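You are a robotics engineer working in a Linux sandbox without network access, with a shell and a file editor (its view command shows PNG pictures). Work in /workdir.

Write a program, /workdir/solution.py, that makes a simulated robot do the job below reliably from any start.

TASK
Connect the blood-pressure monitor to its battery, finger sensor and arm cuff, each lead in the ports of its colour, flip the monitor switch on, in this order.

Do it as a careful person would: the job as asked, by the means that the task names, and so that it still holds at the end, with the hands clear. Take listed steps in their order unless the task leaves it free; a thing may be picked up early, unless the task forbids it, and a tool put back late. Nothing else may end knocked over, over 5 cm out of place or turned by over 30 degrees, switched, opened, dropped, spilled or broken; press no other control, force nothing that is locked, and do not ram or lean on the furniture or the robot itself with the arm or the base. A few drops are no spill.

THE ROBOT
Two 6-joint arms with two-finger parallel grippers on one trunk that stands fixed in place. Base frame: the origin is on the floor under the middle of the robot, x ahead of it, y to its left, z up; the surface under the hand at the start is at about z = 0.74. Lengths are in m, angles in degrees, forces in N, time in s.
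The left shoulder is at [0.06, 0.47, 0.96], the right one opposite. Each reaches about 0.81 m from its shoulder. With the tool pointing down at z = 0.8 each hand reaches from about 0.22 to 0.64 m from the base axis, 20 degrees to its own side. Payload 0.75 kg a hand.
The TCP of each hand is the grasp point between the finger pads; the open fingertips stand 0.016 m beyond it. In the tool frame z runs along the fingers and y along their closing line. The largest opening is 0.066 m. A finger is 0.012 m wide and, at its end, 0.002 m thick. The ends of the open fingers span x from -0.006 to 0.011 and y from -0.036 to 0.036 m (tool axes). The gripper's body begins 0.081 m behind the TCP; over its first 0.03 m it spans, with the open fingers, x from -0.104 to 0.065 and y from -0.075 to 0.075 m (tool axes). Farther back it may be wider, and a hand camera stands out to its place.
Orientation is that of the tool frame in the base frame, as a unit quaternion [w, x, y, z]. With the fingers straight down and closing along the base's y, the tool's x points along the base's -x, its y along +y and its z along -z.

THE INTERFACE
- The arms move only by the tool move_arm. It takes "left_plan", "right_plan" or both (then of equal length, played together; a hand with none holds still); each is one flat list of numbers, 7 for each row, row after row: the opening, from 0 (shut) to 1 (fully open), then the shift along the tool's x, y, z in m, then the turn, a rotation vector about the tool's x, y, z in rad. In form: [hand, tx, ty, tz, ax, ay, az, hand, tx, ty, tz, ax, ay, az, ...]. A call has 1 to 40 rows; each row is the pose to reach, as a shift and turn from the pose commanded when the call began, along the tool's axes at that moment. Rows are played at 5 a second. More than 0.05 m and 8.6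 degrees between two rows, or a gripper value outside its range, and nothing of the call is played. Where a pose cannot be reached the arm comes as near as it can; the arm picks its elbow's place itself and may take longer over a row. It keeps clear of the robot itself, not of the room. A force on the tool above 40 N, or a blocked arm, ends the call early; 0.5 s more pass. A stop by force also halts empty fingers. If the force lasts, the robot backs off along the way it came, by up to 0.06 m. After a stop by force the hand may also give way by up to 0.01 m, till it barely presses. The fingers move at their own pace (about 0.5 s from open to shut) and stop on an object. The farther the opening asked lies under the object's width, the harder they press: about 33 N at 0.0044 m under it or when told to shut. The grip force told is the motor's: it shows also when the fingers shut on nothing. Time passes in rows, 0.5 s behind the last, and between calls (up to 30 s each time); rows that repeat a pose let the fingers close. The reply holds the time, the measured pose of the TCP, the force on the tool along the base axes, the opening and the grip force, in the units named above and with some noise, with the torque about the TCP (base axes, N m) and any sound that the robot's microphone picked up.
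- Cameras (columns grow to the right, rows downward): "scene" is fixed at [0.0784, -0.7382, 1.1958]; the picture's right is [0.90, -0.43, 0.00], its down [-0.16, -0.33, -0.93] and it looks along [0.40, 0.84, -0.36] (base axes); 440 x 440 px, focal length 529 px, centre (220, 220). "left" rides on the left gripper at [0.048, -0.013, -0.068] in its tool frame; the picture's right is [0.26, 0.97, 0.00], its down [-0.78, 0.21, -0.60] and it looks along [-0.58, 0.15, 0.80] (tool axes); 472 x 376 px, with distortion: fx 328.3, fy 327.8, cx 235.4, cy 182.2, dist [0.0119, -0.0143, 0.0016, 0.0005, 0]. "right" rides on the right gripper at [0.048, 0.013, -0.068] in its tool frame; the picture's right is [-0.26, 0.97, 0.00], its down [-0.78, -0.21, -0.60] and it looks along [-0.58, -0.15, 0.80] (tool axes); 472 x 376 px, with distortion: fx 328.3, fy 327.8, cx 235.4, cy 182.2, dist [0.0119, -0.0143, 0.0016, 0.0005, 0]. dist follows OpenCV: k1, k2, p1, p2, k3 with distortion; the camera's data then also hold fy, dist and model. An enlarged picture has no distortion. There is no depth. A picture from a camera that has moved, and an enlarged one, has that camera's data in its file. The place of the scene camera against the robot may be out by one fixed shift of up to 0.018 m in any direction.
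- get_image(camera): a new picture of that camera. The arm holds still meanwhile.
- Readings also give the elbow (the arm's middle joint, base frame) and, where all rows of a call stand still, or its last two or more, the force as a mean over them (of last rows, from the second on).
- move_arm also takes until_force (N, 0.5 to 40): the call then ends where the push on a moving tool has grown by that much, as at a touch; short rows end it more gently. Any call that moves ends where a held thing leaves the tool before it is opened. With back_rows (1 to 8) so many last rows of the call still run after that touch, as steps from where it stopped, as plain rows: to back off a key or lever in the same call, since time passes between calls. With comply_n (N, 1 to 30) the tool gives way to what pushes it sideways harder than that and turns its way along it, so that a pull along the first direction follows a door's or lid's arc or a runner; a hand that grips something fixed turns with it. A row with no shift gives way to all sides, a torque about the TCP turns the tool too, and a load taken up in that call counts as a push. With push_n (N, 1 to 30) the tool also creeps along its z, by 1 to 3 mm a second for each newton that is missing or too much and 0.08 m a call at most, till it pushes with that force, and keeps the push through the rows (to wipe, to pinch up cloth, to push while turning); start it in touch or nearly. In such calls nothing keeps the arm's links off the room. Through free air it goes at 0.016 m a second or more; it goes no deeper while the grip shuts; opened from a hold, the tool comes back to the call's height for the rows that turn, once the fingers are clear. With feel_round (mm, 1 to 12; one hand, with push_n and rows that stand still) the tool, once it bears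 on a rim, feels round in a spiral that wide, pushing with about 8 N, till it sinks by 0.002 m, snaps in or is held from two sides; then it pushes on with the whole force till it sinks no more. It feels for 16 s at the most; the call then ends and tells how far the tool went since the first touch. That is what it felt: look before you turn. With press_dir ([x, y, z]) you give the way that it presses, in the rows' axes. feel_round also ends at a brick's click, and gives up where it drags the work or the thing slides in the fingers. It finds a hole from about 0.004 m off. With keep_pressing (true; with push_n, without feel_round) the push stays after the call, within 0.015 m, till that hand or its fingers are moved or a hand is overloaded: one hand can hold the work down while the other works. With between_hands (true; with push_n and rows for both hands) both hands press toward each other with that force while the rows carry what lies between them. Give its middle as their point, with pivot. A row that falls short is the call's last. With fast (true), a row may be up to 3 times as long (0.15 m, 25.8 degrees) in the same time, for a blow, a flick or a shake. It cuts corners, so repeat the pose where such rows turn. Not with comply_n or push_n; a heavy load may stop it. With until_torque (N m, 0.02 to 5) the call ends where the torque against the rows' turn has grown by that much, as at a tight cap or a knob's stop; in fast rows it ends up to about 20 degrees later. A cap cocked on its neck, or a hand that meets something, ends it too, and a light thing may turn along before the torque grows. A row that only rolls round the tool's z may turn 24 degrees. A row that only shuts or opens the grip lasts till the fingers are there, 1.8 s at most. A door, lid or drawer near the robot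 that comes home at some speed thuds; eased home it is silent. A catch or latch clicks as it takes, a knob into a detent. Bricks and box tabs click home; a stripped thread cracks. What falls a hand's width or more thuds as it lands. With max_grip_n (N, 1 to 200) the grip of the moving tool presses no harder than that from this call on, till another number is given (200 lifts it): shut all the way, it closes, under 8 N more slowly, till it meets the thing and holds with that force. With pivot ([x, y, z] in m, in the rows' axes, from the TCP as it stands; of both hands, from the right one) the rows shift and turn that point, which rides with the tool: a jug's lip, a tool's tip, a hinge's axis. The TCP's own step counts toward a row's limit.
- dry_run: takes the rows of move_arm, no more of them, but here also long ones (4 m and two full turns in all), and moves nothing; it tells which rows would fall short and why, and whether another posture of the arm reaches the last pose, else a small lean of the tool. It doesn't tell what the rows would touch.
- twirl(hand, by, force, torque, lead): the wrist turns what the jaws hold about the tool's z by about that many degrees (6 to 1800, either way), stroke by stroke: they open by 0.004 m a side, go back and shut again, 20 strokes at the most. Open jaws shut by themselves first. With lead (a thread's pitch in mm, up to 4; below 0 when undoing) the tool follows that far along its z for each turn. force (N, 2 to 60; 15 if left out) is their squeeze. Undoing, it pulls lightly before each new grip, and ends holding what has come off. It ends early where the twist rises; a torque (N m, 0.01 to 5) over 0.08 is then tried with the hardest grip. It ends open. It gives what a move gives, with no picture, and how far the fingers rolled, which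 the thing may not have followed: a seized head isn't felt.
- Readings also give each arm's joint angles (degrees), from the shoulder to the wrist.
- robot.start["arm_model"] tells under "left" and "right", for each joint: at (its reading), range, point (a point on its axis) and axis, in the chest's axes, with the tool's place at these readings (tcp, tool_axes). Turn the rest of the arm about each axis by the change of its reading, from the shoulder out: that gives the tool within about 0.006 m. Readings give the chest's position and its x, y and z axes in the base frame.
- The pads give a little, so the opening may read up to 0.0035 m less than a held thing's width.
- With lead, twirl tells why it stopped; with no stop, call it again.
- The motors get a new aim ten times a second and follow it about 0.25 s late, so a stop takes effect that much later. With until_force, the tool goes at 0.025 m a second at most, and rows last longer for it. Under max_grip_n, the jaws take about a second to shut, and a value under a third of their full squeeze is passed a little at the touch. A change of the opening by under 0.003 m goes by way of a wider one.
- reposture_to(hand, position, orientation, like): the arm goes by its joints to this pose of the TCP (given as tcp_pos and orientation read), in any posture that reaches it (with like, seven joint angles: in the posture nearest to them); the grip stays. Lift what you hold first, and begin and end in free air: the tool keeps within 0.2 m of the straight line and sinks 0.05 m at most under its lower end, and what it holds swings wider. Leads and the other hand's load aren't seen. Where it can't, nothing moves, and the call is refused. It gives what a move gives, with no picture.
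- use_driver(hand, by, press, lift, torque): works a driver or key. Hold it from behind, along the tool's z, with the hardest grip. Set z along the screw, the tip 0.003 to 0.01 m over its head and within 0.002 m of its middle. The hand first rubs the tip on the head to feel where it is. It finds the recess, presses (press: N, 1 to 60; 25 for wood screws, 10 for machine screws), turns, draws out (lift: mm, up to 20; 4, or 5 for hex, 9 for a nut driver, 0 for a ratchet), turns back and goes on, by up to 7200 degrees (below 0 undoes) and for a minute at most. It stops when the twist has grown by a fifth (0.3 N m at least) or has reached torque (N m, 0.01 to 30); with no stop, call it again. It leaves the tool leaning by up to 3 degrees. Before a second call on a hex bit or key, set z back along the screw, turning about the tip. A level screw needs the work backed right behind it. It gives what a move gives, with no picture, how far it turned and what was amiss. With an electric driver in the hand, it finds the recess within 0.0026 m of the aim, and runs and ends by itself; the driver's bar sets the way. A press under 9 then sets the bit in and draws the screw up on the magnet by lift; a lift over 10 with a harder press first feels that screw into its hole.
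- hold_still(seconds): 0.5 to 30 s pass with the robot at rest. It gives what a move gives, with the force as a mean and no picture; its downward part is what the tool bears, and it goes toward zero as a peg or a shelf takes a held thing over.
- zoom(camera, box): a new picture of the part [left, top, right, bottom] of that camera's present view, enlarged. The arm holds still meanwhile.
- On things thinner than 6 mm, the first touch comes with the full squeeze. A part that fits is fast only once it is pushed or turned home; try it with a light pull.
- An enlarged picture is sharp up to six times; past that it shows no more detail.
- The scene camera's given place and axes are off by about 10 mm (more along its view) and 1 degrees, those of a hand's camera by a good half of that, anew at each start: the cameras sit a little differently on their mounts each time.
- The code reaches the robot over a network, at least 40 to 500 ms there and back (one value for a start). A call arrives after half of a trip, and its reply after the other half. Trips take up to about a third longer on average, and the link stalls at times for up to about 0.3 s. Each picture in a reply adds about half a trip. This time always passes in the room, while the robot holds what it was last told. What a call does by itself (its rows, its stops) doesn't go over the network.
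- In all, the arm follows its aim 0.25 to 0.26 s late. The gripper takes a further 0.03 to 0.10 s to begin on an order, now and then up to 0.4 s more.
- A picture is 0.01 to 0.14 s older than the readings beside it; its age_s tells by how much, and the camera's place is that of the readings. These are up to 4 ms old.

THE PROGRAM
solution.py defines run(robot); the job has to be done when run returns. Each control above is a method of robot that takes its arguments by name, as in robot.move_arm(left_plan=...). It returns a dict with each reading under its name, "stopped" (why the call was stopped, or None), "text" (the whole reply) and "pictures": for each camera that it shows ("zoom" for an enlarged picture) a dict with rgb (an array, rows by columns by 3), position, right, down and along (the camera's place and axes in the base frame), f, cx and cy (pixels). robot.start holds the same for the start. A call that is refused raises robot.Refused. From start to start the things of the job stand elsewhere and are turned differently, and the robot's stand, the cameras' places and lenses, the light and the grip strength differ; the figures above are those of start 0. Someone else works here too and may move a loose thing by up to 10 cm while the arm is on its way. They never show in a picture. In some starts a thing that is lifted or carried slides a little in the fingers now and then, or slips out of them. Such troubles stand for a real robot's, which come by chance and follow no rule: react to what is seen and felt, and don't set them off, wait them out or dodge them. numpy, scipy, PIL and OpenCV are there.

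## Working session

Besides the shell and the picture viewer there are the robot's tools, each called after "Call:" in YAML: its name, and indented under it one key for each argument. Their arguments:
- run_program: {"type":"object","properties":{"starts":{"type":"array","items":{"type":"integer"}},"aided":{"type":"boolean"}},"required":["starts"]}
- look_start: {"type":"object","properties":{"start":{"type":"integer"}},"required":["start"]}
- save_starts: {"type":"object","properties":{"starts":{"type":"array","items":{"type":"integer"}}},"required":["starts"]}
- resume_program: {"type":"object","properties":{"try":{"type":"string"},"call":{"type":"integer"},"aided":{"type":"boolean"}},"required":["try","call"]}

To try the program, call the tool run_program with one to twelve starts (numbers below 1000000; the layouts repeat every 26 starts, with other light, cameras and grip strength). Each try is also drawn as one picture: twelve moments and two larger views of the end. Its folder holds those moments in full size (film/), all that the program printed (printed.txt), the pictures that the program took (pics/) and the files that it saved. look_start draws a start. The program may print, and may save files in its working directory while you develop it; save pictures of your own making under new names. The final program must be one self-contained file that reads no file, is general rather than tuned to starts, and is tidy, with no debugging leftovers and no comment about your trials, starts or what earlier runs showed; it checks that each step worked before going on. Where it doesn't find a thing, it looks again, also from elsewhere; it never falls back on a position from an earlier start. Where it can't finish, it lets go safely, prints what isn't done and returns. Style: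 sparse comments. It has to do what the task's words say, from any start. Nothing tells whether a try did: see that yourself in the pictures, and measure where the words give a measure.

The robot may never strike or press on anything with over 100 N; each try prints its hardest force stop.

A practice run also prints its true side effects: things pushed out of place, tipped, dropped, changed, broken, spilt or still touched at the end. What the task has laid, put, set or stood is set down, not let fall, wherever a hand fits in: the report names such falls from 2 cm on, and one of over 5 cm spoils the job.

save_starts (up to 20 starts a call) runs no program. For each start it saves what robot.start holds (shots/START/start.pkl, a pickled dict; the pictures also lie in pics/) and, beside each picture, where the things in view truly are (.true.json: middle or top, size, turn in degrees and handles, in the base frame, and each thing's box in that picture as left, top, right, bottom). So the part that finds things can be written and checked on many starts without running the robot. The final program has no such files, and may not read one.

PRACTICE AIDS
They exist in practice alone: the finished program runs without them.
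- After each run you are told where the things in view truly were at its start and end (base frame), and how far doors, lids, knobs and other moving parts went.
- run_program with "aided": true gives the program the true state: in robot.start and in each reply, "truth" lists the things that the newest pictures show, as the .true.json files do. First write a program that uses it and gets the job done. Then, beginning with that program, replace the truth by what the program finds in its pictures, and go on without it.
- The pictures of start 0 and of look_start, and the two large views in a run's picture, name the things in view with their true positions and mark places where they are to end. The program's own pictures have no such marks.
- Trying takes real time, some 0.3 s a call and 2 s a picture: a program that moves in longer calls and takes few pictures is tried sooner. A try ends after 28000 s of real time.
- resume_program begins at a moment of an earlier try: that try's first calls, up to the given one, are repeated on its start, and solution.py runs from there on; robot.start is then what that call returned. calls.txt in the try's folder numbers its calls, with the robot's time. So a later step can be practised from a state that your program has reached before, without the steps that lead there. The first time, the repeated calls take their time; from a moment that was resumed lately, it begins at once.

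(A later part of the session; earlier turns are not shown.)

```bash
cd /workdir; cat dev/main.py
```

```text
TILT = np.radians(45)
LEADS = {"black": "battery", "blue": "finger sensor", "orange": "arm cuff"}
LOOKOUTS = (0.26, 0.08, -0.08, -0.26)
PORT_HEIGHT = TABLE + 0.045
EASY = 0.85


class PortLost(Failed):
    pass


def facing(axis, tilt=TILT, roll=0.0):
    """Tool axes for a plug that points along the axis."""
    return rot(axis * roll) @ rot(UP * yaw_of(axis)) @ rot([0, -np.arcsin(axis[2]), 0]) @ attitude(0, tilt)


def level(axis):
    return heading(yaw_of(axis))


def grasp_point(colour, centre, axis):
    return centre - 0.0045 * axis + (0.0185 - PLUGS[colour][0]) * across(axis)[1]


def ease_at(hand, centre, axis, roll=0.0):
    return hand.ease(centre - 0.0045 * axis + 0.011 * UP, facing(axis, roll=roll))


class Port:
    def __init__(self, colour, centre):
        self.colour, self.centre, self.axis = colour, centre, heading(0)
        self.taken = self.light = False

    def roll(self, hand):
        """Rolling the hand about the plug, toward its shoulder, spares a stretched arm."""
        return -0.26 * hand.sign * (ease_at(hand, self.centre - 0.012 * self.axis, self.axis) < 1.15)

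    def ease(self, hand):
        return ease_at(hand, self.centre - 0.012 * self.axis, self.axis, self.roll(hand))

    def measure(self, hand, taken):
        """Close looks with the open hand, till the whole ring shows straight ahead."""
        centre, axis, asides = self.centre, level(self.axis), [0.045, -0.045]
        for back in (0.105, 0.085, 0.085, 0.085, 0.085):
            hand.move(centre - back * axis + 0.06 * UP, facing(axis))
            found = [f for f in find_rings(hand.look(), self.colour, centre, axis, 0.07)
                     if all(abs(f[1][1] - p.centre[1]) > 0.05 for p in taken)]
            if not found and not asides:
                break
            if not found:
                centre = self.centre + asides.pop() * across(axis)[0]
                continue
            _, guess, inward = max(found, key=lambda f: f[0] - 3 * np.linalg.norm(f[1] - centre))
            place, inward, share = refind_ring(hand.look_at(guess, 0.06), self.colour, guess, level(inward), 0.003,
                                               spans=(0.004, 0.003, 0.002, 0.001))
            note('port', place * 1e3, inward * 57.3, round(share, 2))  #D
            if share < 0.6 or inward[0] < 0.75 or abs(inward[2]) > 0.17:
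                centre = np.array([centre[0], guess[1], centre[2]])
            elif share > 0.8 and np.linalg.norm(place - centre) < 0.03 and inward @ axis > np.cos(0.15):
                self.centre, self.axis = place, inward
                return
            else:
                centre, axis = place, level(inward)
        raise PortLost("port not seen")

    def track(self, view, reach, depth_slack=0.00002):
        centre, _, share = refind_ring(view, self.colour, self.centre, self.axis, reach, spans=(0.002, 0.001, 0.001),
                                       turn_slack=0.002, depth_slack=depth_slack)
        note('track', (centre - self.centre) * 1e3, round(share, 2))  #D
        seen = share > 0.14 and abs((centre - self.centre) @ self.axis) < 0.015
        if seen:
            self.centre = centre
        return seen


def held_axis(tilt):
    """In the tool frame, the axis of a level plug held with the tool at this tilt."""
    return np.array([-np.cos(tilt), 0.0, np.sin(tilt)])


class Plug:
    """A plug in a hand; its middle and tilt are in the tool frame."""

    def __init__(self, hand, colour, centre, axis, clarity):
        self.hand, self.colour, self.clarity = hand, colour, clarity
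        self.radius, _, self.pin = PLUGS[colour]
        self.centre, axis = hand.R.T @ (centre - hand.p) * [1, 0, 1], hand.R.T @ axis
        self.tilt = self.aimed_tilt = np.arctan2(axis[2], -axis[0])
        self.trail = [(hand.p, hand.R)]

    def tip(self):
        return self.centre + (HALF_BODY + self.pin) * held_axis(self.tilt)

    def held(self):
        return self.hand.gap > 2 * self.radius - 0.004

    def look(self):
        """A picture past the plug, from which its place in the fingers is also taken anew."""
        hand, upright = self.hand, attitude(0, TILT)
        if not self.held() or hand.gap > 2 * self.radius + 0.0005:
            raise Failed("plug not gripped cleanly")
        view = hand.look_at(hand.p + hand.R @ self.centre + 0.003 * UP, 0.06)
        p, R, _ = view.hand
        local = view.moved(upright @ R.T, -upright @ R.T @ p)
        centre, axis, clarity = fit_close(local, self.colour, upright @ self.centre, upright @ held_axis(self.tilt),
                                          (0.0005, 0.007, 0.008, 0.35, 0.01))
        points, _, out = plug_edges(local, self.colour, centre, axis)
        hidden = sample(other_colours(view, self.colour), local.pixels(points - 0.0015 * out)).mean()
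        note('held', centre * 1e3, round(45 - np.degrees(np.arcsin(axis[2])), 1), int(clarity * 100), round(hidden, 2), round(hand.gap * 1e3, 1))  #D
        if hidden > 0.1 or clarity < 0.48 * self.clarity:
            raise Failed("plug not clear in the fingers")
        if abs(axis[2]) > 0.2 or not -0.0155 < centre[2] < -0.007 or abs(centre[0] - 0.003) > 0.008:
            raise Failed("plug slid in the fingers")
        centre, sight = upright.T @ centre, unit(self.centre - hand.mount.p)
        self.centre = centre - np.clip(0.6 * (centre - self.centre) @ sight, -0.001, 0.001) * sight
        self.tilt = TILT - np.arcsin(axis[2])
        body = [circle(centre + k * HALF_BODY * held_axis(self.tilt), held_axis(self.tilt), self.radius)[0] for k in (-1, 1)]
        view.load = p + np.vstack(body) @ R.T
        return view

    def askew(self):
        return abs(self.tilt - self.aimed_tilt) > 0.045

    def offset(self, port):
        """How deep the pin's tip is in the port, and how far it is off its axis."""
        off = self.hand.p + self.hand.R @ self.tip() - port.centre
        return off @ port.axis, off - (off @ port.axis) * port.axis

    def carry(self, p, R=None):
        self.hand.move(p, R, step=0.015)
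        self.trail.append((self.hand.p, self.hand.R))

    def line_up(self, port):
        """Stand off the port with the wrist already set for the entry; gives each joint's way in."""
        hand, R, self.aimed_tilt = self.hand, facing(port.axis, self.tilt, port.roll(self.hand)), self.tilt
        path = hand.line(port.centre + 0.003 * port.axis - R @ self.tip(), R, 0.02)
        if path is None:
            raise Failed("port out of reach")
        q = path[-1]
        way = np.sign(np.linalg.solve(hand.kin.forward(q)[2], np.r_[port.axis, 0, 0, 0]))
        for _ in range(4):
            p, R, J = hand.kin.forward(q)
            q[:3] += np.linalg.solve(J[:3, :3], port.centre - 0.05 * port.axis - p - R @ self.tip())
        hand.move(*hand.kin.forward(q)[:2], step=0.01)
        return way

    def approach(self, port, way):
        if not port.track(self.look(), 0.016, 0.003):
            raise PortLost("port lost from sight")
        for back, reach in ((0.034, 0.01), (0.02, 0.005)):
            if self.askew():
                return False
            self.hand.engage(self.tip(), port.centre - back * port.axis, port.axis, way)
            seen = port.track(self.look(), reach, 0.002 if back > 0.03 else 0.00002)
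            note('aim', round(self.offset(port)[0] * 1e3, 1), self.offset(port)[1] * 1e3)  #D
        if not seen:
            raise PortLost("port lost from sight")
        return True

    def feed(self, port, way):
        """Steer the pin into the hole in small steps, till it is in or bears on something."""
        hand, looks, behind = self.hand, [-0.0015, -0.0045, -0.01], 0.0
        for _ in range(32):
            if looks and self.offset(port)[0] > looks[-1]:
                looks.pop()
                port.track(self.look(), 0.003)
            depth, aside = self.offset(port)
            note('  feed', round(depth * 1e3, 1), aside * 1e3, round(behind * 1e3, 1), hand.force)  #D
            if self.askew() or depth > -0.003 and np.linalg.norm(aside) > 0.003:
                return False
            if depth > 0.004 or behind > 0.002:
                return depth > -0.004
            step = np.clip(-0.2 * depth, 0.0008, 0.003)
            hand.creep(self.tip(), step * port.axis - 0.6 * aside, port.axis, way)
            behind = max(0.85 * behind + min(step + depth - self.offset(port)[0], 0.001), 0)
        return False

    def feel(self, port):
        """Feel round for a hole that the pin has just missed."""
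        hand, depth = self.hand, self.offset(port)[0]
        if depth > 0.004:
            return False
        r = (  #D
        hand.play([hand.qc] * 3, push_n=6, feel_round=3, press_dir=held_axis(self.tilt).tolist())
        )  #D
        note('  FEEL', round(self.offset(port)[0] * 1e3, 1), self.offset(port)[1] * 1e3, hand.heard, r['stopped'][28:70])  #D
        return self.offset(port)[0] > depth + 0.0015

    def seat(self, port, way):
        """Press along the pin's axis, harder wherever it stalls, till it snaps home."""
        hand, R, base = self.hand, self.hand.R, self.hand.p
        depth, step, force = self.offset(port)[0], 0.002, 2.0
        for _ in range(40):
            entered = depth > (0.0052 if port.light else 0.004)
            if "snap" in hand.heard or force > (22 if entered else 5 if port.light else 8) or depth > self.pin + 0.01:
                break
            if port.light and entered:
                # Bearing down on the pin keeps a light device from sliding away.
                force = max(force, 5)
                hand.lean(base + ((hand.p - base) @ port.axis + 0.001) * port.axis, R, way, force * port.axis - 5 * UP)
            else:
                hand.lean(hand.p + step * port.axis, R, way, force * port.axis)
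                base = hand.p
            gain, depth = self.offset(port)[0] - depth, self.offset(port)[0]
            note('  push', round(force), round(depth * 1e3, 1), self.offset(port)[1] * 1e3, hand.force, hand.heard)  #D
            force += 1 if port.light and entered else 3 * (gain < 0.001)
            step = np.clip(gain + 0.0005, 0.001, 0.003)
        hand.relax()
        return "snap" in hand.heard

    def insert(self, port):
        hand = self.hand
        for attempt in range(4):
            way = self.line_up(port)
            hand.heard = ""
            try:
                port.taken = self.approach(port, way) and self.feed(port, way) and (
                    self.seat(port, way) or attempt > 0 and self.feel(port) and self.seat(port, way))
            finally:
                if not port.taken:
                    note('MISS', self.colour)  #D
                    hand.move(hand.p - max(self.offset(port)[0] + 0.03, 0.005) * port.axis, step=0.004, touching=True)
            if port.taken:
                return
        raise Failed("plug would not go home")

    def put_back(self):
        if self.held():
            for p, R in self.trail[:0:-1]:
                self.hand.move(p, R, step=0.015, touching=True)
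            self.set_down(*self.trail[0])

    def set_down(self, p, R):
        self.hand.move(p + 0.008 * UP, R, step=0.008, touching=True)
        self.hand.move(p - 0.001 * UP, R, step=0.004, touching=True)
        self.hand.relax()


def let_go(hand):
    hand.grip(0.028)
    hand.move(hand.p - 0.025 * level(hand.R[:, 2]) + 0.045 * UP, step=0.012, touching=True)


def sight(hand, colour, centre, axis, side):
    """Find a plug again from close by; side tells which of two is meant: 1 the left one, -1 the right one."""
    aim, asides = centre, [0.05, -0.05]
    for _ in range(5):
        hand.move(aim - 0.078 * axis + 0.062 * UP, facing(axis))
        view = hand.look()
        found = [f[1:] for f in find_plugs(view, colour, yaw_of(axis)) if np.linalg.norm(f[1] - centre) < 0.14][:2]
        note('plugs', *[((f[0] * 1e3).astype(int).tolist(), int(np.degrees(yaw_of(f[1])))) for f in found])  #D
        if found:
            place, way = max(found, key=lambda f: side * f[0][1] if side else -np.linalg.norm(f[0] - centre))
            place = (place + view.on_level(view.pixels(place), centre[2])[0]) / 2
            if np.linalg.norm((place - aim)[:2]) < (0.03 if len(found) > abs(side) else 0.018):
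                return place, level(way)
            aim, axis = np.r_[place[:2], centre[2]], level(way)
        elif asides:
            aim = centre + asides.pop() * across(axis)[0]
    raise Failed("plug not seen")


def pick(hand, colour, centre, axis, side):
    hand.opening = 1.0
    centre, axis = sight(hand, colour, centre, axis, side)
    reaches = [(0.006, 0.006, 0.025, 0.08, 0.11), (0.016, 0.016, 0.009, 0.03, 0.06)] + 3 * [(0.009, 0.009, 0.008, 0.03, 0.06)]
    for k, reach in enumerate(reaches):
        centre, axis, clarity = fit_close(hand.look_at(centre, 0.065), colour, centre, axis, reach)
        note('plug', hand.R.T @ (centre - hand.p) * 1e3, hand.R.T @ axis * 57.3, int(clarity * 100), hand.force)  #D
        if clarity < 0.3:
            raise Failed("plug not clear")
        goal = grasp_point(colour, centre, axis)
        if k == 4 or k > 1 and np.linalg.norm(goal - hand.p) < 0.002:
            break
        hand.opening = (0.03 if k else 0.042) / MAX_GAP
        if k == 0:
            hand.move(goal + 0.045 * UP - 0.01 * axis, facing(level(axis)), 0.015)
            hand.move(goal + 0.02 * UP - 0.01 * axis, facing(level(axis)), 0.008)
        elif k == 1:
            hand.move(goal + 0.004 * UP, facing(axis), 0.005, touching=True)
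        if k:
            hand.settle(goal)
            if hand.bearing():
                hand.relax()
    plug = Plug(hand, colour, centre, axis, clarity)
    note('lying', plug.centre * 1e3, round(np.degrees(plug.tilt), 1))  #D
    if hand.grip(0)["stopped"]:
        hand.grip(0)
    return plug


def footprint(centre, axis, behind, ahead, half_width):
    a, b = np.meshgrid(np.arange(-behind, ahead, 0.002), np.arange(-half_width, half_width + 0.001, 0.002))
    return centre + a.reshape(-1, 1) * axis + b.reshape(-1, 1) * across(axis)[0]


def clutter(view, colour):
    """Where leads of the other colours show."""
    return np.any([tint(view, c) > 0.55 for c in LEADS if c != colour], axis=0) * (1 - view.finger_mask())


def way_out(view, colour, centre, axis):
    """The direction that frees a plug from another lead where the fingers have to go; None if it lies clear."""
    spots = footprint(centre, axis, 0.024, 0.012, 0.016)
    crossed = sample(clutter(view, colour), view.pixels(spots)) > 0.5
    note('cover', round(crossed.mean(), 2))  #D
    return unit(centre - 0.008 * axis - spots[crossed].mean(0)) if crossed.mean() > 0.06 else None


class Job:
    def __init__(self, robot):
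        self.hands = [Hand(robot, "left"), Hand(robot, "right")]
        self.ports = {colour: [] for colour in LEADS}
        self.near = dict.fromkeys(LEADS, 0.0)

    def lookout(self, y):
        hand, other = self.hands if y > 0 else self.hands[::-1]
        other.rise()
        hand.rise(y - 0.04 * hand.sign)
        return hand.look()

    def clear_hands(self):
        for hand in self.hands:
            hand.rise()

    def take(self, hand):
        self.hands[hand.sign > 0].rise()
        hand.stoop()

    def prepare(self):
        self.clear_hands()
        for hand in self.hands:
            for y in (0.24, 0.18, 0.12):
                hand.rise(y * hand.sign)
                if hand.calibrate():
                    break
        self.survey(LEADS)

    def survey(self, colours):
        views = [self.lookout(y) for y in LOOKOUTS]
        for colour in colours:
            rings = [f for y, view in zip(LOOKOUTS, views)
                     for f in find_rings(view, colour, np.array([0.52, y, PORT_HEIGHT]), heading(0), 0.13)]
            note(colour, *[(float(round(f[0], 2)), (f[1] * 1e3).astype(int).tolist()) for f in rings])  #D
            ports = self.taken(colour)
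            for _, centre, _ in sorted(rings, key=lambda f: -f[0]):
                if all(abs(centre[1] - p.centre[1]) > 0.065 for p in ports):
                    ports.append(Port(colour, centre))
            self.ports[colour] = sorted(ports[:2], key=lambda p: -p.centre[1])
            plugs = max((self.lying(view, colour) for view in views), key=len)
            if plugs:
                self.near[colour] = np.mean([c[1] for c, _ in plugs])

    def taken(self, colour):
        return [p for p in self.ports[colour] if p.taken]

    def monitor_ports(self):
        """The ports of the three colours that stand closest together."""
        if not all(self.ports.values()):
            raise PortLost("port not found")
        return min(itertools.product(*self.ports.values()), key=lambda t: np.ptp([p.centre[1] for p in t]))

    def lying(self, view, colour):
        found = find_plugs(view, colour)[:2 - len(self.taken(colour))]
        return sorted(((np.r_[c[:2], TABLE + 0.007], level(a)) for _, c, a in found), key=lambda f: -f[0][1])

    def loose_plugs(self, colour):
        """A view of the lead's loose plugs, and their places from left to right."""
        best, places = (None, []), [self.near[colour] + d for d in (0, 0.05, -0.05)] + list(LOOKOUTS)
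        for y in np.clip(places, -0.3, 0.3):
            view = self.lookout(y)
            found = self.lying(view, colour)
            note('loose', colour, round(y, 2), *[((c * 1e3).astype(int).tolist(), int(np.degrees(yaw_of(a)))) for c, a in found])  #D
            if len(found) > len(best[1]):
                best = view, found
            if len(best[1]) + len(self.taken(colour)) == 2:
                break
        if not best[1]:
            raise Failed("plug not found")
        self.near[colour] = np.mean([c[1] for c, _ in best[1]])
        return best

    def free_spots(self, view, colour, centre, aim, wanted):
        """Places near the aim, with headings, at which the wanted hand can grip a plug; the clearest first."""
        others = [c for _, c, _ in find_plugs(view, colour) if np.linalg.norm((c - centre)[:2]) > 0.02]
        crowded, spots = clutter(view, colour), []
        for dx, dy, yaw in itertools.product((-0.03, 0, 0.03), np.arange(-0.04, 0.041, 0.01), np.arange(-0.5, 0.51, 0.25)):
            spot, axis = np.array([aim[0] + dx, aim[1] + dy, centre[2]]), heading(yaw)
            cost = 0.2 * abs(dx) + abs(dy) + 0.02 * abs(yaw)
            cost += 2 * sum(max(0.05 - abs((spot - c) @ across(axis)[0]), 0) for c in others if abs(c[0] - spot[0]) < 0.07)
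            cost += 0.4 * sample(crowded, view.pixels(footprint(spot, axis, 0.035, 0.035, 0.026))).mean()
            spots.append((cost, spot, axis))
        return ((spot, axis) for _, spot, axis in sorted(spots, key=lambda s: s[0]) if ease_at(wanted, spot, axis) > 1.15)

    def move_plug(self, view, colour, centre, axis, side, aim, wanted, lift=0.025):
        """Lay a plug near the aim, where the wanted hand can get at it; gives where that is."""
        goal = np.r_[aim[:2], centre[2]]
        hand = max(self.hands, key=lambda h: min(ease_at(h, centre, axis), ease_at(h, goal, heading(-0.5 * h.sign)) + 0.1))
        self.take(hand)
        plug = pick(hand, colour, centre, axis, side)
        try:
            # The work posture reads places differently from the lookout, so only the shift is carried over.
            start, drift = hand.p, hand.p + hand.R @ plug.centre - centre
            spot, way = next(((s, a) for s, a in self.free_spots(view, colour, centre, goal, wanted)
                              if ease_at(hand, s + drift, a) > EASY + 0.15), ((centre + goal) / 2, axis))
            note('move', hand.side, spot * 1e3, round(np.degrees(yaw_of(way))), drift * 1e3)  #D
            R = facing(way, plug.tilt)
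            plug.carry(start + lift * UP)
            plug.carry(start + spot - centre + lift * UP, R)
            plug.set_down(start + spot - centre, R)
        except Failed:
            plug.put_back()
            raise
        finally:
            let_go(hand)
        return spot

    def berth(self, view, side):
        """Where the cuff lead's left (1) or right (-1) plug is safe from the other leads: between their loops, or inside the blue one."""
        power, pulse, cuff = self.monitor_ports()
        port = cuff if side > 0 else pulse
        rings = [c for _, c, _ in find_rings(view, port.colour, port.centre, heading(0), 0.07) if abs(c[1] - port.centre[1]) < 0.065]
        y = min(rings, key=lambda c: abs(c[1] - port.centre[1]), default=port.centre)[1]
        return np.array([0.41, y - 0.06 * power.axis[1] - 0.058 * (side < 0)])

    def stow(self, only_if_in_the_way=False):
        """Lay the cuff lead's plugs where the other leads will not come to hang over them."""
        view, plugs = self.loose_plugs("orange")
        at, aims = {1: plugs[0][0], -1: plugs[-1][0]}, {side: self.berth(view, side) for side in (1, -1)}
        note('stow', aims[1] * 1e3, aims[-1] * 1e3)  #D
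        if len(plugs) < 2 or only_if_in_the_way and at[1][1] < aims[1][1] + 0.02:
            return
        for side in (-1, 1) if at[-1][1] > aims[-1][1] else (1, -1):
            for _ in range(3):
                view, wanted = self.lookout((at[side][1] + aims[side][1]) / 2), self.hands[side < 0]
                plugs, aim = self.lying(view, "orange")[::side], self.berth(view, side)
                note('loose', side, aim * 1e3, *[((c * 1e3).astype(int).tolist(), int(np.degrees(yaw_of(a)))) for c, a in plugs])  #D
                if not plugs or len(plugs) < 2 and abs(plugs[0][0][1] - at[side][1]) > abs(plugs[0][0][1] - at[-side][1]):
                    continue
                at[side], axis = plugs[0]
                if np.all(np.abs(at[side][:2] - aim) < [0.055, 0.02]) and ease_at(wanted, at[side], axis) > EASY + 0.15:
                    break
                try:
                    at[side] = self.move_plug(view, "orange", at[side], axis, side, aim, wanted)
                except Failed as error:
                    note('FAILED stow', error)  #D
                    continue
        self.near["orange"] = (at[1][1] + at[-1][1]) / 2

    def connect_end(self, colour, free_first):
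        ports = [p for p in self.ports[colour] if not p.taken]
        view, plugs = self.loose_plugs(colour)
        side, (centre, axis) = 0, plugs[0]
        port = min(ports, key=lambda p: np.linalg.norm(p.centre - centre))
        if len(plugs) == 2:
            # First the end that need not pass the other plug, else the one with the shorter way.
            k = min((0, 1), key=lambda k: np.linalg.norm(ports[k].centre - plugs[k][0])
                    + ((ports[k].centre[1] - plugs[1 - k][0][1]) * (1 - 2 * k) < 0))
            side, port, (centre, axis) = 1 - 2 * k, ports[k], plugs[k]
        hand = max(self.hands, key=lambda h: min(port.ease(h), ease_at(h, centre, axis)) + 0.01 * port.ease(h))
        if port.ease(hand) < EASY - 0.2 or ease_at(hand, centre, axis) < EASY:
            hand = max(self.hands, key=port.ease)
            if ease_at(hand, centre, axis) < EASY:
                self.near[colour] = self.move_plug(view, colour, centre, axis, side, (0.39, 0.06 * hand.sign), hand)[1]
                return
        out = way_out(view, colour, centre, axis)
        if free_first and out is not None:
            note('CROSSED', out * 10)  #D
            self.move_plug(view, colour, centre, axis, side, centre + 0.05 * out, hand, lift=0.004)
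            return
        port.light = colour == "blue" and port not in self.monitor_ports()
        self.take(hand)
        port.measure(hand, self.taken(colour))
        plug = pick(hand, colour, centre, axis, side)
        try:
            plug.carry(hand.p + 0.033 * UP)
            plug.look()
            if abs(hand.p[1] - port.centre[1]) > 0.07:
                lane = min(hand.p[0], *(p.centre[0] - 0.115 for ports in self.ports.values() for p in ports))
                height = hand.p[2] + 0.028 * (colour == "orange")
                plug.carry([lane, hand.p[1], height])
                plug.carry([lane, port.centre[1], height], facing(level(port.axis)))
            plug.insert(port)
        except Failed:
            plug.put_back()
            raise
        finally:
            let_go(hand)
        if side:
            self.near[colour] = plugs[side > 0][0][1]

    def connect(self, colour):
        lost = False
        for attempt in range(10):
            note('==', colour)  #D
            try:
                if lost or len(self.ports[colour]) < 2:
                    self.survey([colour])
                    lost = False
                if len(self.ports[colour]) == 2:
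                    self.connect_end(colour, free_first=attempt % 3 < 2)
            except Failed as error:
                note('FAILED', colour, error)  #D
                lost = isinstance(error, PortLost)
            if len(self.taken(colour)) == 2:
                return
        raise Failed(f"the {colour} lead would not go in")

    def find_switch(self):
        ports = self.monitor_ports()
        axis = level(sum(p.axis for p in ports))
        guess = np.mean([p.centre for p in ports], axis=0) + 0.04 * axis + 0.13 * UP
        self.clear_hands()
        hand = self.hands[int(guess[1] < 0.14)]
        for aside in (-0.06, 0.0, -0.12, 0.06):
            target = guess + aside * across(axis)[0]
            way = level(target - hand.kin.points[0])
            hand.move(target - 0.12 * way + 0.10 * UP, attitude(yaw_of(way), 0.55))
            view = hand.look()
            if found := find_rocker(view, guess[2], yaw_of(axis)):
                return hand, view.on_level(view.pixels(found[0]), (guess[2] + found[0][2]) / 2)[0], found[1]
        raise Failed("switch not found")

    def flip_switch(self):
        hand, top, R = self.find_switch()
        way = level(top - hand.kin.points[0])
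        pose, finger = attitude(yaw_of(way), TILT), np.array([0.0087, 0, 0.0154])

        def observe():
            found = find_rocker(hand.look_at(top, 0.075), top[2], yaw_of(R[:, 0]))
            if not found and (rough := find_rocker(hand.look(), top[2], yaw_of(R[:, 0]))):
                found = find_rocker(hand.look_at(rough[0], 0.075), rough[0][2], yaw_of(R[:, 0]))
            note('rocker', found and (found[0] * 1e3, found[1][2] * 57.3, found[2]))  #D
            return found if found and found[2] else None

        def stand_over():
            for back, up in ((0.035, 0.06), (0.045, 0.08), (0.025, 0.05)):
                hand.move(top - back * way + up * UP, pose, 0.01)
                if found := observe():
                    return found
            raise Failed("switch not clear")

        top, R, mark = stand_over()
        if R[2, 1] * mark < 0:
            return True
        hand.grip(0)
        try:
            spot = top + np.sign(mark) * 0.0105 * R[:, 1]
            hand.move(spot + 0.022 * UP - pose @ finger, pose, 0.008)
            top, R, _ = observe() or (top, R, mark)
            spot, hand.heard = top + np.sign(mark) * 0.0105 * R[:, 1], ""
            for down in np.arange(-0.009, 0.016, 0.003):
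                hand.move(spot - down * UP - pose @ finger, pose, 0.004, touching=True)
                note('  press', round(down, 3), (hand.p + hand.R @ finger - spot) * 1e3, hand.force, hand.heard)  #D
                if "click" in hand.heard or hand.force[2] > 22:
                    break
        finally:
            hand.move(hand.p + 0.03 * UP, pose, 0.012, touching=True)
            hand.grip(MAX_GAP)
        top, R, mark = stand_over()
        return R[2, 1] * mark < 0

    def switch_on(self):
        for _ in range(4):
            try:
                if self.flip_switch():
                    return
            except Failed as error:
                note('FAILED switch', error)  #D
                continue
        raise Failed("the switch is not seen to be on")


def run(robot):
    job = Job(robot)
    left = [f"{colour} lead to the {device}" for colour, device in LEADS.items()] + ["monitor switch"]
    try:
        job.prepare()
        for colour in LEADS:
            if colour != "orange":
                with suppress(Failed):
                    job.stow(only_if_in_the_way=colour == "black")
            job.connect(colour)
            left.pop(0)
        job.switch_on()
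        left.pop(0)
        note('taken ALL')  #D
    except (Failed, robot.Refused) as error:
        print(f"Not done: {', '.join(left)} ({error})")
    for hand in job.hands:
        with suppress(Failed, robot.Refused):
            hand.rise()
```

```bash
cd /workdir; cat dev/lib_motion.py dev/lib_hand.py
```

```text
import copy
import itertools
from contextlib import suppress

import numpy as np
import cv2
from scipy.linalg import block_diag
from scipy.ndimage import gaussian_filter, gaussian_filter1d, map_coordinates
from scipy.optimize import least_squares, nnls

TABLE = 0.74
UP = np.array([0.0, 0.0, 1.0])
MAX_GAP = 0.066


def unit(v):
    v = np.asarray(v, float)
    return v / np.linalg.norm(v, axis=-1, keepdims=True)


def rot(v):
    return cv2.Rodrigues(np.asarray(v, float))[0]


def rotvec(R):
    return cv2.Rodrigues(np.asarray(R, float))[0].ravel()


def orthonormal(M):
    u, _, v = np.linalg.svd(np.asarray(M, float))
    return u @ v


def heading(yaw):
    return np.array([np.cos(yaw), np.sin(yaw), 0.0])


def yaw_of(v):
    return float(np.arctan2(v[1], v[0]))


def wrap(a):
    return (a + np.pi) % (2 * np.pi) - np.pi


def attitude(yaw, tilt):
    """Tool axes with the fingers leaning from straight down toward the heading."""
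    return rot(UP * yaw) @ rot([0, -tilt, 0]) @ np.diag([-1.0, 1.0, -1.0])


class Failed(Exception):
    pass


class Kinematics:
    USED = [0, 1, 3, 4, 5, 6]

    def __init__(self, start, side):
        m = start["arm_model"][side]
        C, o = np.array(start["chest axes"], float).T, np.array(start["chest position"])
        self.at = np.radians(m["at"])[self.USED]
        self.limits = np.radians(m["range"])[self.USED]
        self.points = np.array(m["point"])[self.USED] @ C.T + o
        self.axes = unit(np.array(m["axis"])[self.USED] @ C.T)
        self.p0, self.R0 = C @ m["tcp"] + o, orthonormal(C @ np.array(m["tool_axes"]).T)

    def forward(self, q):
        R, t, axes, points = np.eye(3), np.zeros(3), [], []
        for a, p, d in zip(self.axes, self.points, q - self.at):
            axes.append(R @ a)
            points.append(R @ p + t)
            r = rot(a * d)
            t, R = t + R @ (p - r @ p), R @ r
        p, axes = R @ self.p0 + t, np.array(axes)
        return p, R @ self.R0, np.vstack([np.cross(axes, p - np.array(points)).T, axes.T])

    def inverse(self, p, R, q):
        q = np.array(q, float)
        for _ in range(30):
            a, B, J = self.forward(q)
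            e = np.r_[p - a, 0.2 * rotvec(R @ B.T)]
            if np.linalg.norm(e) < 1e-5:
                break
            J[3:] *= 0.2
            d = np.linalg.solve(J.T @ J + 1e-5 * np.eye(6), J.T @ e)
            q = np.clip(q + d * min(1, 0.3 / np.abs(d).max()), *self.limits.T)
        return q, np.linalg.norm(e)


class Arm:
    """One arm, driven so that each joint's friction dead band is taken up in advance."""
    BAND = np.radians([0.2, 1.05, 0.5, 0.35, 0.3, 0.45])
    SAG = np.radians([0.0, -1.5, -0.15, 0.0, 0.0, 0.0])
    STIFFNESS = np.array([165.0, 265.0, 300.0, 70.0, 150.0, 20.0])

    def __init__(self, robot, side):
        self.robot, self.side = robot, side
        self.kin = Kinematics(robot.start, side)
        self.opening = 1.0
        self.heard = ""
        self.read(robot.start)
        self.lead_up, self.lead_down = self.SAG + self.BAND, self.SAG - self.BAND
        self.qc = self.q + self.lead(0)

    def read(self, reply):
        s = self.side
        w, *v = unit(reply[s + "_orientation"])
        self.p = np.array(reply[s + "_tcp_pos"], float)
        self.R = rot(2 * np.arctan2(np.linalg.norm(v), w) * unit(v))
        self.q = self.kin.inverse(self.p, self.R, np.radians(reply[s + "_joint angles"])[Kinematics.USED])[0]
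        self.force = np.array(reply[s + "_wrist_force"], float)
        self.gap = reply[s + "_finger_gap"]
        self.heard += " ".join(line for line in reply["text"].split("\n") if line.startswith("heard"))

    def lead(self, way):
        return (self.lead_up + self.lead_down) / 2 + (self.lead_up - self.lead_down) / 2 * way

    def play(self, commands, **options):
        p0, R0, _ = self.kin.forward(self.qc)
        rows, last = [], self.qc
        for qc in commands:
            (a, A, _), (b, B, _) = self.kin.forward(last), self.kin.forward(qc)
            n = int(max(np.linalg.norm(b - a) / 0.045, np.linalg.norm(rotvec(A.T @ B)) / 0.14)) + 1
            for k in range(1, n + 1):
                p, R, _ = self.kin.forward(last + (qc - last) * k / n)
                rows.append([self.opening, *(R0.T @ (p - p0)), *rotvec(R0.T @ R)])
            last = qc
        reply = self.robot.move_arm(**{self.side + "_plan": np.ravel(rows).tolist()}, **options)
        self.read(reply)
        self.qc = last
        if "commanded pose is now the measured one" in reply["text"]:
            self.qc = self.q + self.lead(0)
        return reply

    def line(self, p, R, step, q=None):
        q = self.q if q is None else q
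        p0, R0, _ = self.kin.forward(q)
        turn = rotvec(R0.T @ R)
        n = int(max(np.linalg.norm(p - p0) / step, np.linalg.norm(turn) / min(4 * step, 0.11))) + 1
        path = []
        for k in range(1, n + 1):
            q, miss = self.kin.inverse(p0 + (p - p0) * k / n, R0 @ rot(turn * k / n), q)
            if miss > 1e-3 or abs(q[4]) < 0.06:
                return None
            path.append(q)
        return path

    def follow(self, path, learn=False, **options):
        for i in range(0, len(path), 24):
            before, part = self.q, path[i:i + 24]
            steps = np.diff([before] + part, axis=0)
            ways = np.clip(steps / np.radians(0.03), -1, 1)
            reply = self.play([q + self.lead(w) for q, w in zip(part, ways)], **options)
            if reply["stopped"]:
                return reply
        if learn and not self.bearing():
            lag = self.qc - self.q
            self.lead_up += 0.7 * (ways[-1] >= 1) * (lag - self.lead_up)
            self.lead_down += 0.7 * (ways[-1] <= -1) * (lag - self.lead_down)
        return reply

    def bearing(self):
        return self.force[2] > 13

    def move(self, p, R=None, step=0.03, touching=False):
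        path = self.line(np.asarray(p, float), self.R if R is None else R, step)
        if path is None:
            raise Failed("pose out of reach")
        if self.follow(path, learn=step <= 0.01 and not touching)["stopped"] and not touching:
            raise Failed("stopped on the way")

    def settle(self, p, tol=0.001, tries=2):
        """Fine positioning with the three big joints alone."""
        for _ in range(tries):
            if self.bearing():
                p = np.r_[p[:2], max(p[2], self.p[2] + 0.0005)]
            if np.linalg.norm(p - self.p) < tol:
                break
            J = self.kin.forward(self.q)[2][:3, :3]
            dq = np.linalg.solve(J, p - self.p)
            dq[np.abs(dq) * np.linalg.norm(J, axis=0) < tol / 2] = 0
            self.follow([self.q + np.r_[dq, 0, 0, 0]], learn=True)

    def onward(self, q, point, shift, axis, way):
        """Turns of the three big joints, none against its way, that best shift a point of the tool."""
        weight = 4 * np.eye(3) - 3 * np.outer(axis, axis)
        _, R, J = self.kin.forward(q)
        J = J[:3, :3] + np.cross(J[3:, :3].T, R @ point).T
        return np.r_[way[:3] * nnls(weight @ J * way[:3], weight @ shift)[0], 0, 0, 0]

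    def engage(self, point, goal, axis, way):
        """Bring a point of the tool toward a goal, leaving each big joint taken up in its way."""
        shift = goal - self.p - self.R @ point
        q = self.q + self.onward(self.q + self.onward(self.q, point, shift, axis, way) / 2, point, shift, axis, way)
        qc = np.r_[(q + self.lead(way))[:3], self.qc[3:]]
        self.play([self.qc + (qc - self.qc) * k for k in (0.4, 0.8, 1)])
        error = 0.8 * np.r_[(q - self.q)[:3], 0, 0, 0]
        self.lead_up += error * (way > 0)
        self.lead_down += error * (way < 0)

    def creep(self, point, shift, axis, way):
        """A small further step with joints that are already taken up."""
        return self.play([self.qc + self.onward(self.q, point, shift, axis, way)])

    def lean(self, p, R, way, force):
        """Step to a pose and bear on with a force, which the soft joints would otherwise deflect."""
        q = self.kin.inverse(p, R, self.q)[0]
        qc = q + self.lead(way) + self.kin.forward(q)[2][:3].T @ force / self.STIFFNESS
        return self.play([(self.qc + qc) / 2, qc])

    def relax(self):
        return self.play([(self.qc + self.q + self.lead(0)) / 2, self.q + self.lead(0)])

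    def reposture(self, q):
        p, R, _ = self.kin.forward(q)
        turn = rotvec(R)
        half = np.linalg.norm(turn) / 2
        self.read(self.robot.reposture_to(hand=self.side, position=p.tolist(), like=np.degrees(np.insert(q, 2, 0)).tolist(),
                                          orientation=[np.cos(half), *(np.sin(half) * unit(turn))]))
        self.qc = self.kin.inverse(p, R, self.q)[0]

    def grip(self, gap, **options):
        self.opening = float(np.clip(gap / MAX_GAP, 0, 1))
        return self.play([self.qc] * 3, **options)


class View:
    def __init__(self, d):
        self.rgb = np.asarray(d["rgb"])
        self.p = np.array(d["position"], float)
        self.R = orthonormal(np.array([d["right"], d["down"], d["along"]]).T)
        self.K = np.array([[d["f"], 0, d["cx"]], [0, d.get("fy", d["f"]), d["cy"]], [0, 0, 1.0]])
        self.dist = np.array(d.get("dist", np.zeros(5)), float)
        self.f = d["f"]
        self.white = self.hand = self.load = None

    def moved(self, R, shift):
        view = copy.copy(self)
        view.p, view.R = R @ self.p + shift, R @ self.R
        return view

    def finger_mask(self):
        mask = np.zeros(self.rgb.shape[:2], np.uint8)
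        p, R, gap = self.hand
        for side in (-1, 1):
            c = finger_corners(gap, side)
            far = [c[1] + 4.5 * (c[0] - c[1]), c[3] + 4.2 * (c[4] - c[3]), c[2] + [0.0143, side * 0.0065, -0.068],
                   [-0.02, side * (gap / 2 + 0.035), -0.06]]
            C = (p + np.vstack([c, far]) @ R.T - self.p) @ self.R
            uv = C[:, :2] / C[:, 2:] * self.f + self.K[:2, 2]
            cv2.fillConvexPoly(mask, cv2.convexHull(np.round(uv).astype(np.int32)), 1)
        if self.load is not None:
            cv2.fillConvexPoly(mask, cv2.convexHull(np.round(self.pixels(self.load)).astype(np.int32)), 1)
        return cv2.dilate(mask, np.ones((7, 7), np.uint8)).astype(np.float32)

    def pixels(self, P):
        C = (np.asarray(P, float).reshape(-1, 3) - self.p) @ self.R
        return cv2.projectPoints(C, np.zeros(3), np.zeros(3), self.K, self.dist)[0].reshape(-1, 2)

    def rays(self, uv):
        n = cv2.undistortPoints(np.asarray(uv, float).reshape(-1, 1, 2), self.K, self.dist).reshape(-1, 2)
        return np.c_[n, np.ones(len(n))] @ self.R.T

    def on_level(self, uv, z):
        d = self.rays(uv)
        return self.p + d * ((z - self.p[2]) / np.minimum(d[:, 2], -1e-3))[:, None]


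class Hand(Arm):
    """An arm with its camera; views come in the base frame as the joint readings give it."""

    def __init__(self, robot, side):
        super().__init__(robot, side)
        self.sign = 1 if side == "left" else -1
        self.nominal = self.mount = View(robot.start["pictures"][side]).moved(self.R.T, -self.R.T @ self.p)
        self.white = np.full(3, 128.0)
        self.high = self.kin.inverse([0.29, 0.24 * self.sign, 0.97], attitude(0, 0), self.q)[0]
        self.low = self.kin.inverse([0.28, 0.27 * self.sign, 0.85], attitude(-0.7 * self.sign, 0.95),
                                    np.r_[self.high[0], 0.7, 1.6, 0, -0.6, 0])[0]

    def rise(self, y=None):
        """Take up the lookout, fingers down."""
        if self.q[4] < 0:
            if self.p[2] < TABLE + 0.05:
                self.move(self.p + 0.04 * UP, step=0.012, touching=True)
            self.move(*self.kin.forward(self.low)[:2])
            self.reposture(self.high)
        p, R, _ = self.kin.forward(self.high)
        p[1] = p[1] if y is None else y
        if np.linalg.norm(p - self.p) > 0.02 or self.opening < 1:
            self.opening = 1.0
            self.move(p, R)

    def stoop(self):
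        """Take up the posture for work near the table, with the wrist bent upward."""
        if self.q[4] > 0:
            self.rise()
            self.reposture(self.low)

    def ease(self, p, R):
        """How far the elbow stays bent at a low pose, in radians; 0 where it is out of reach."""
        path = self.line(p, R, 0.03, self.low)
        return path[-1][2] if path and path[-1][1] < 1.15 else 0.0

    def placed(self, picture):
        view = View(picture)
        R = view.R @ self.nominal.R.T
        p = view.p - R @ self.nominal.p
        view.p, view.R = p + R @ self.mount.p, R @ self.mount.R
        view.hand, view.white = (p, R, self.gap + 0.0015 * (self.opening < 0.01)), self.white
        return view

    def look(self):
        return self.placed(self.robot.get_image(camera=self.side)["pictures"][self.side])

    def look_at(self, point, width):
        whole = self.mount.moved(self.R, self.p)
        h, w = whole.rgb.shape[:2]
        size = np.array([1, h / w]) * np.clip(width * whole.f / np.linalg.norm(point - whole.p), w / 5.5, w)
        corner = np.clip(whole.pixels(point)[0] - size / 2, 0, [w, h] - size)
        box = np.round(np.r_[corner, corner + size]).astype(int).tolist()
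        return self.placed(self.robot.zoom(camera=self.side, box=box)["pictures"]["zoom"])

    def calibrate(self):
        view = self.look()
        self.white = np.median(view.rgb[:120, 140:330].reshape(-1, 3), axis=0) + 1
        view.p, view.R = self.nominal.p, self.nominal.R
        self.mount, share = fit_mount(view, self.gap)
        return share > 0.75
```

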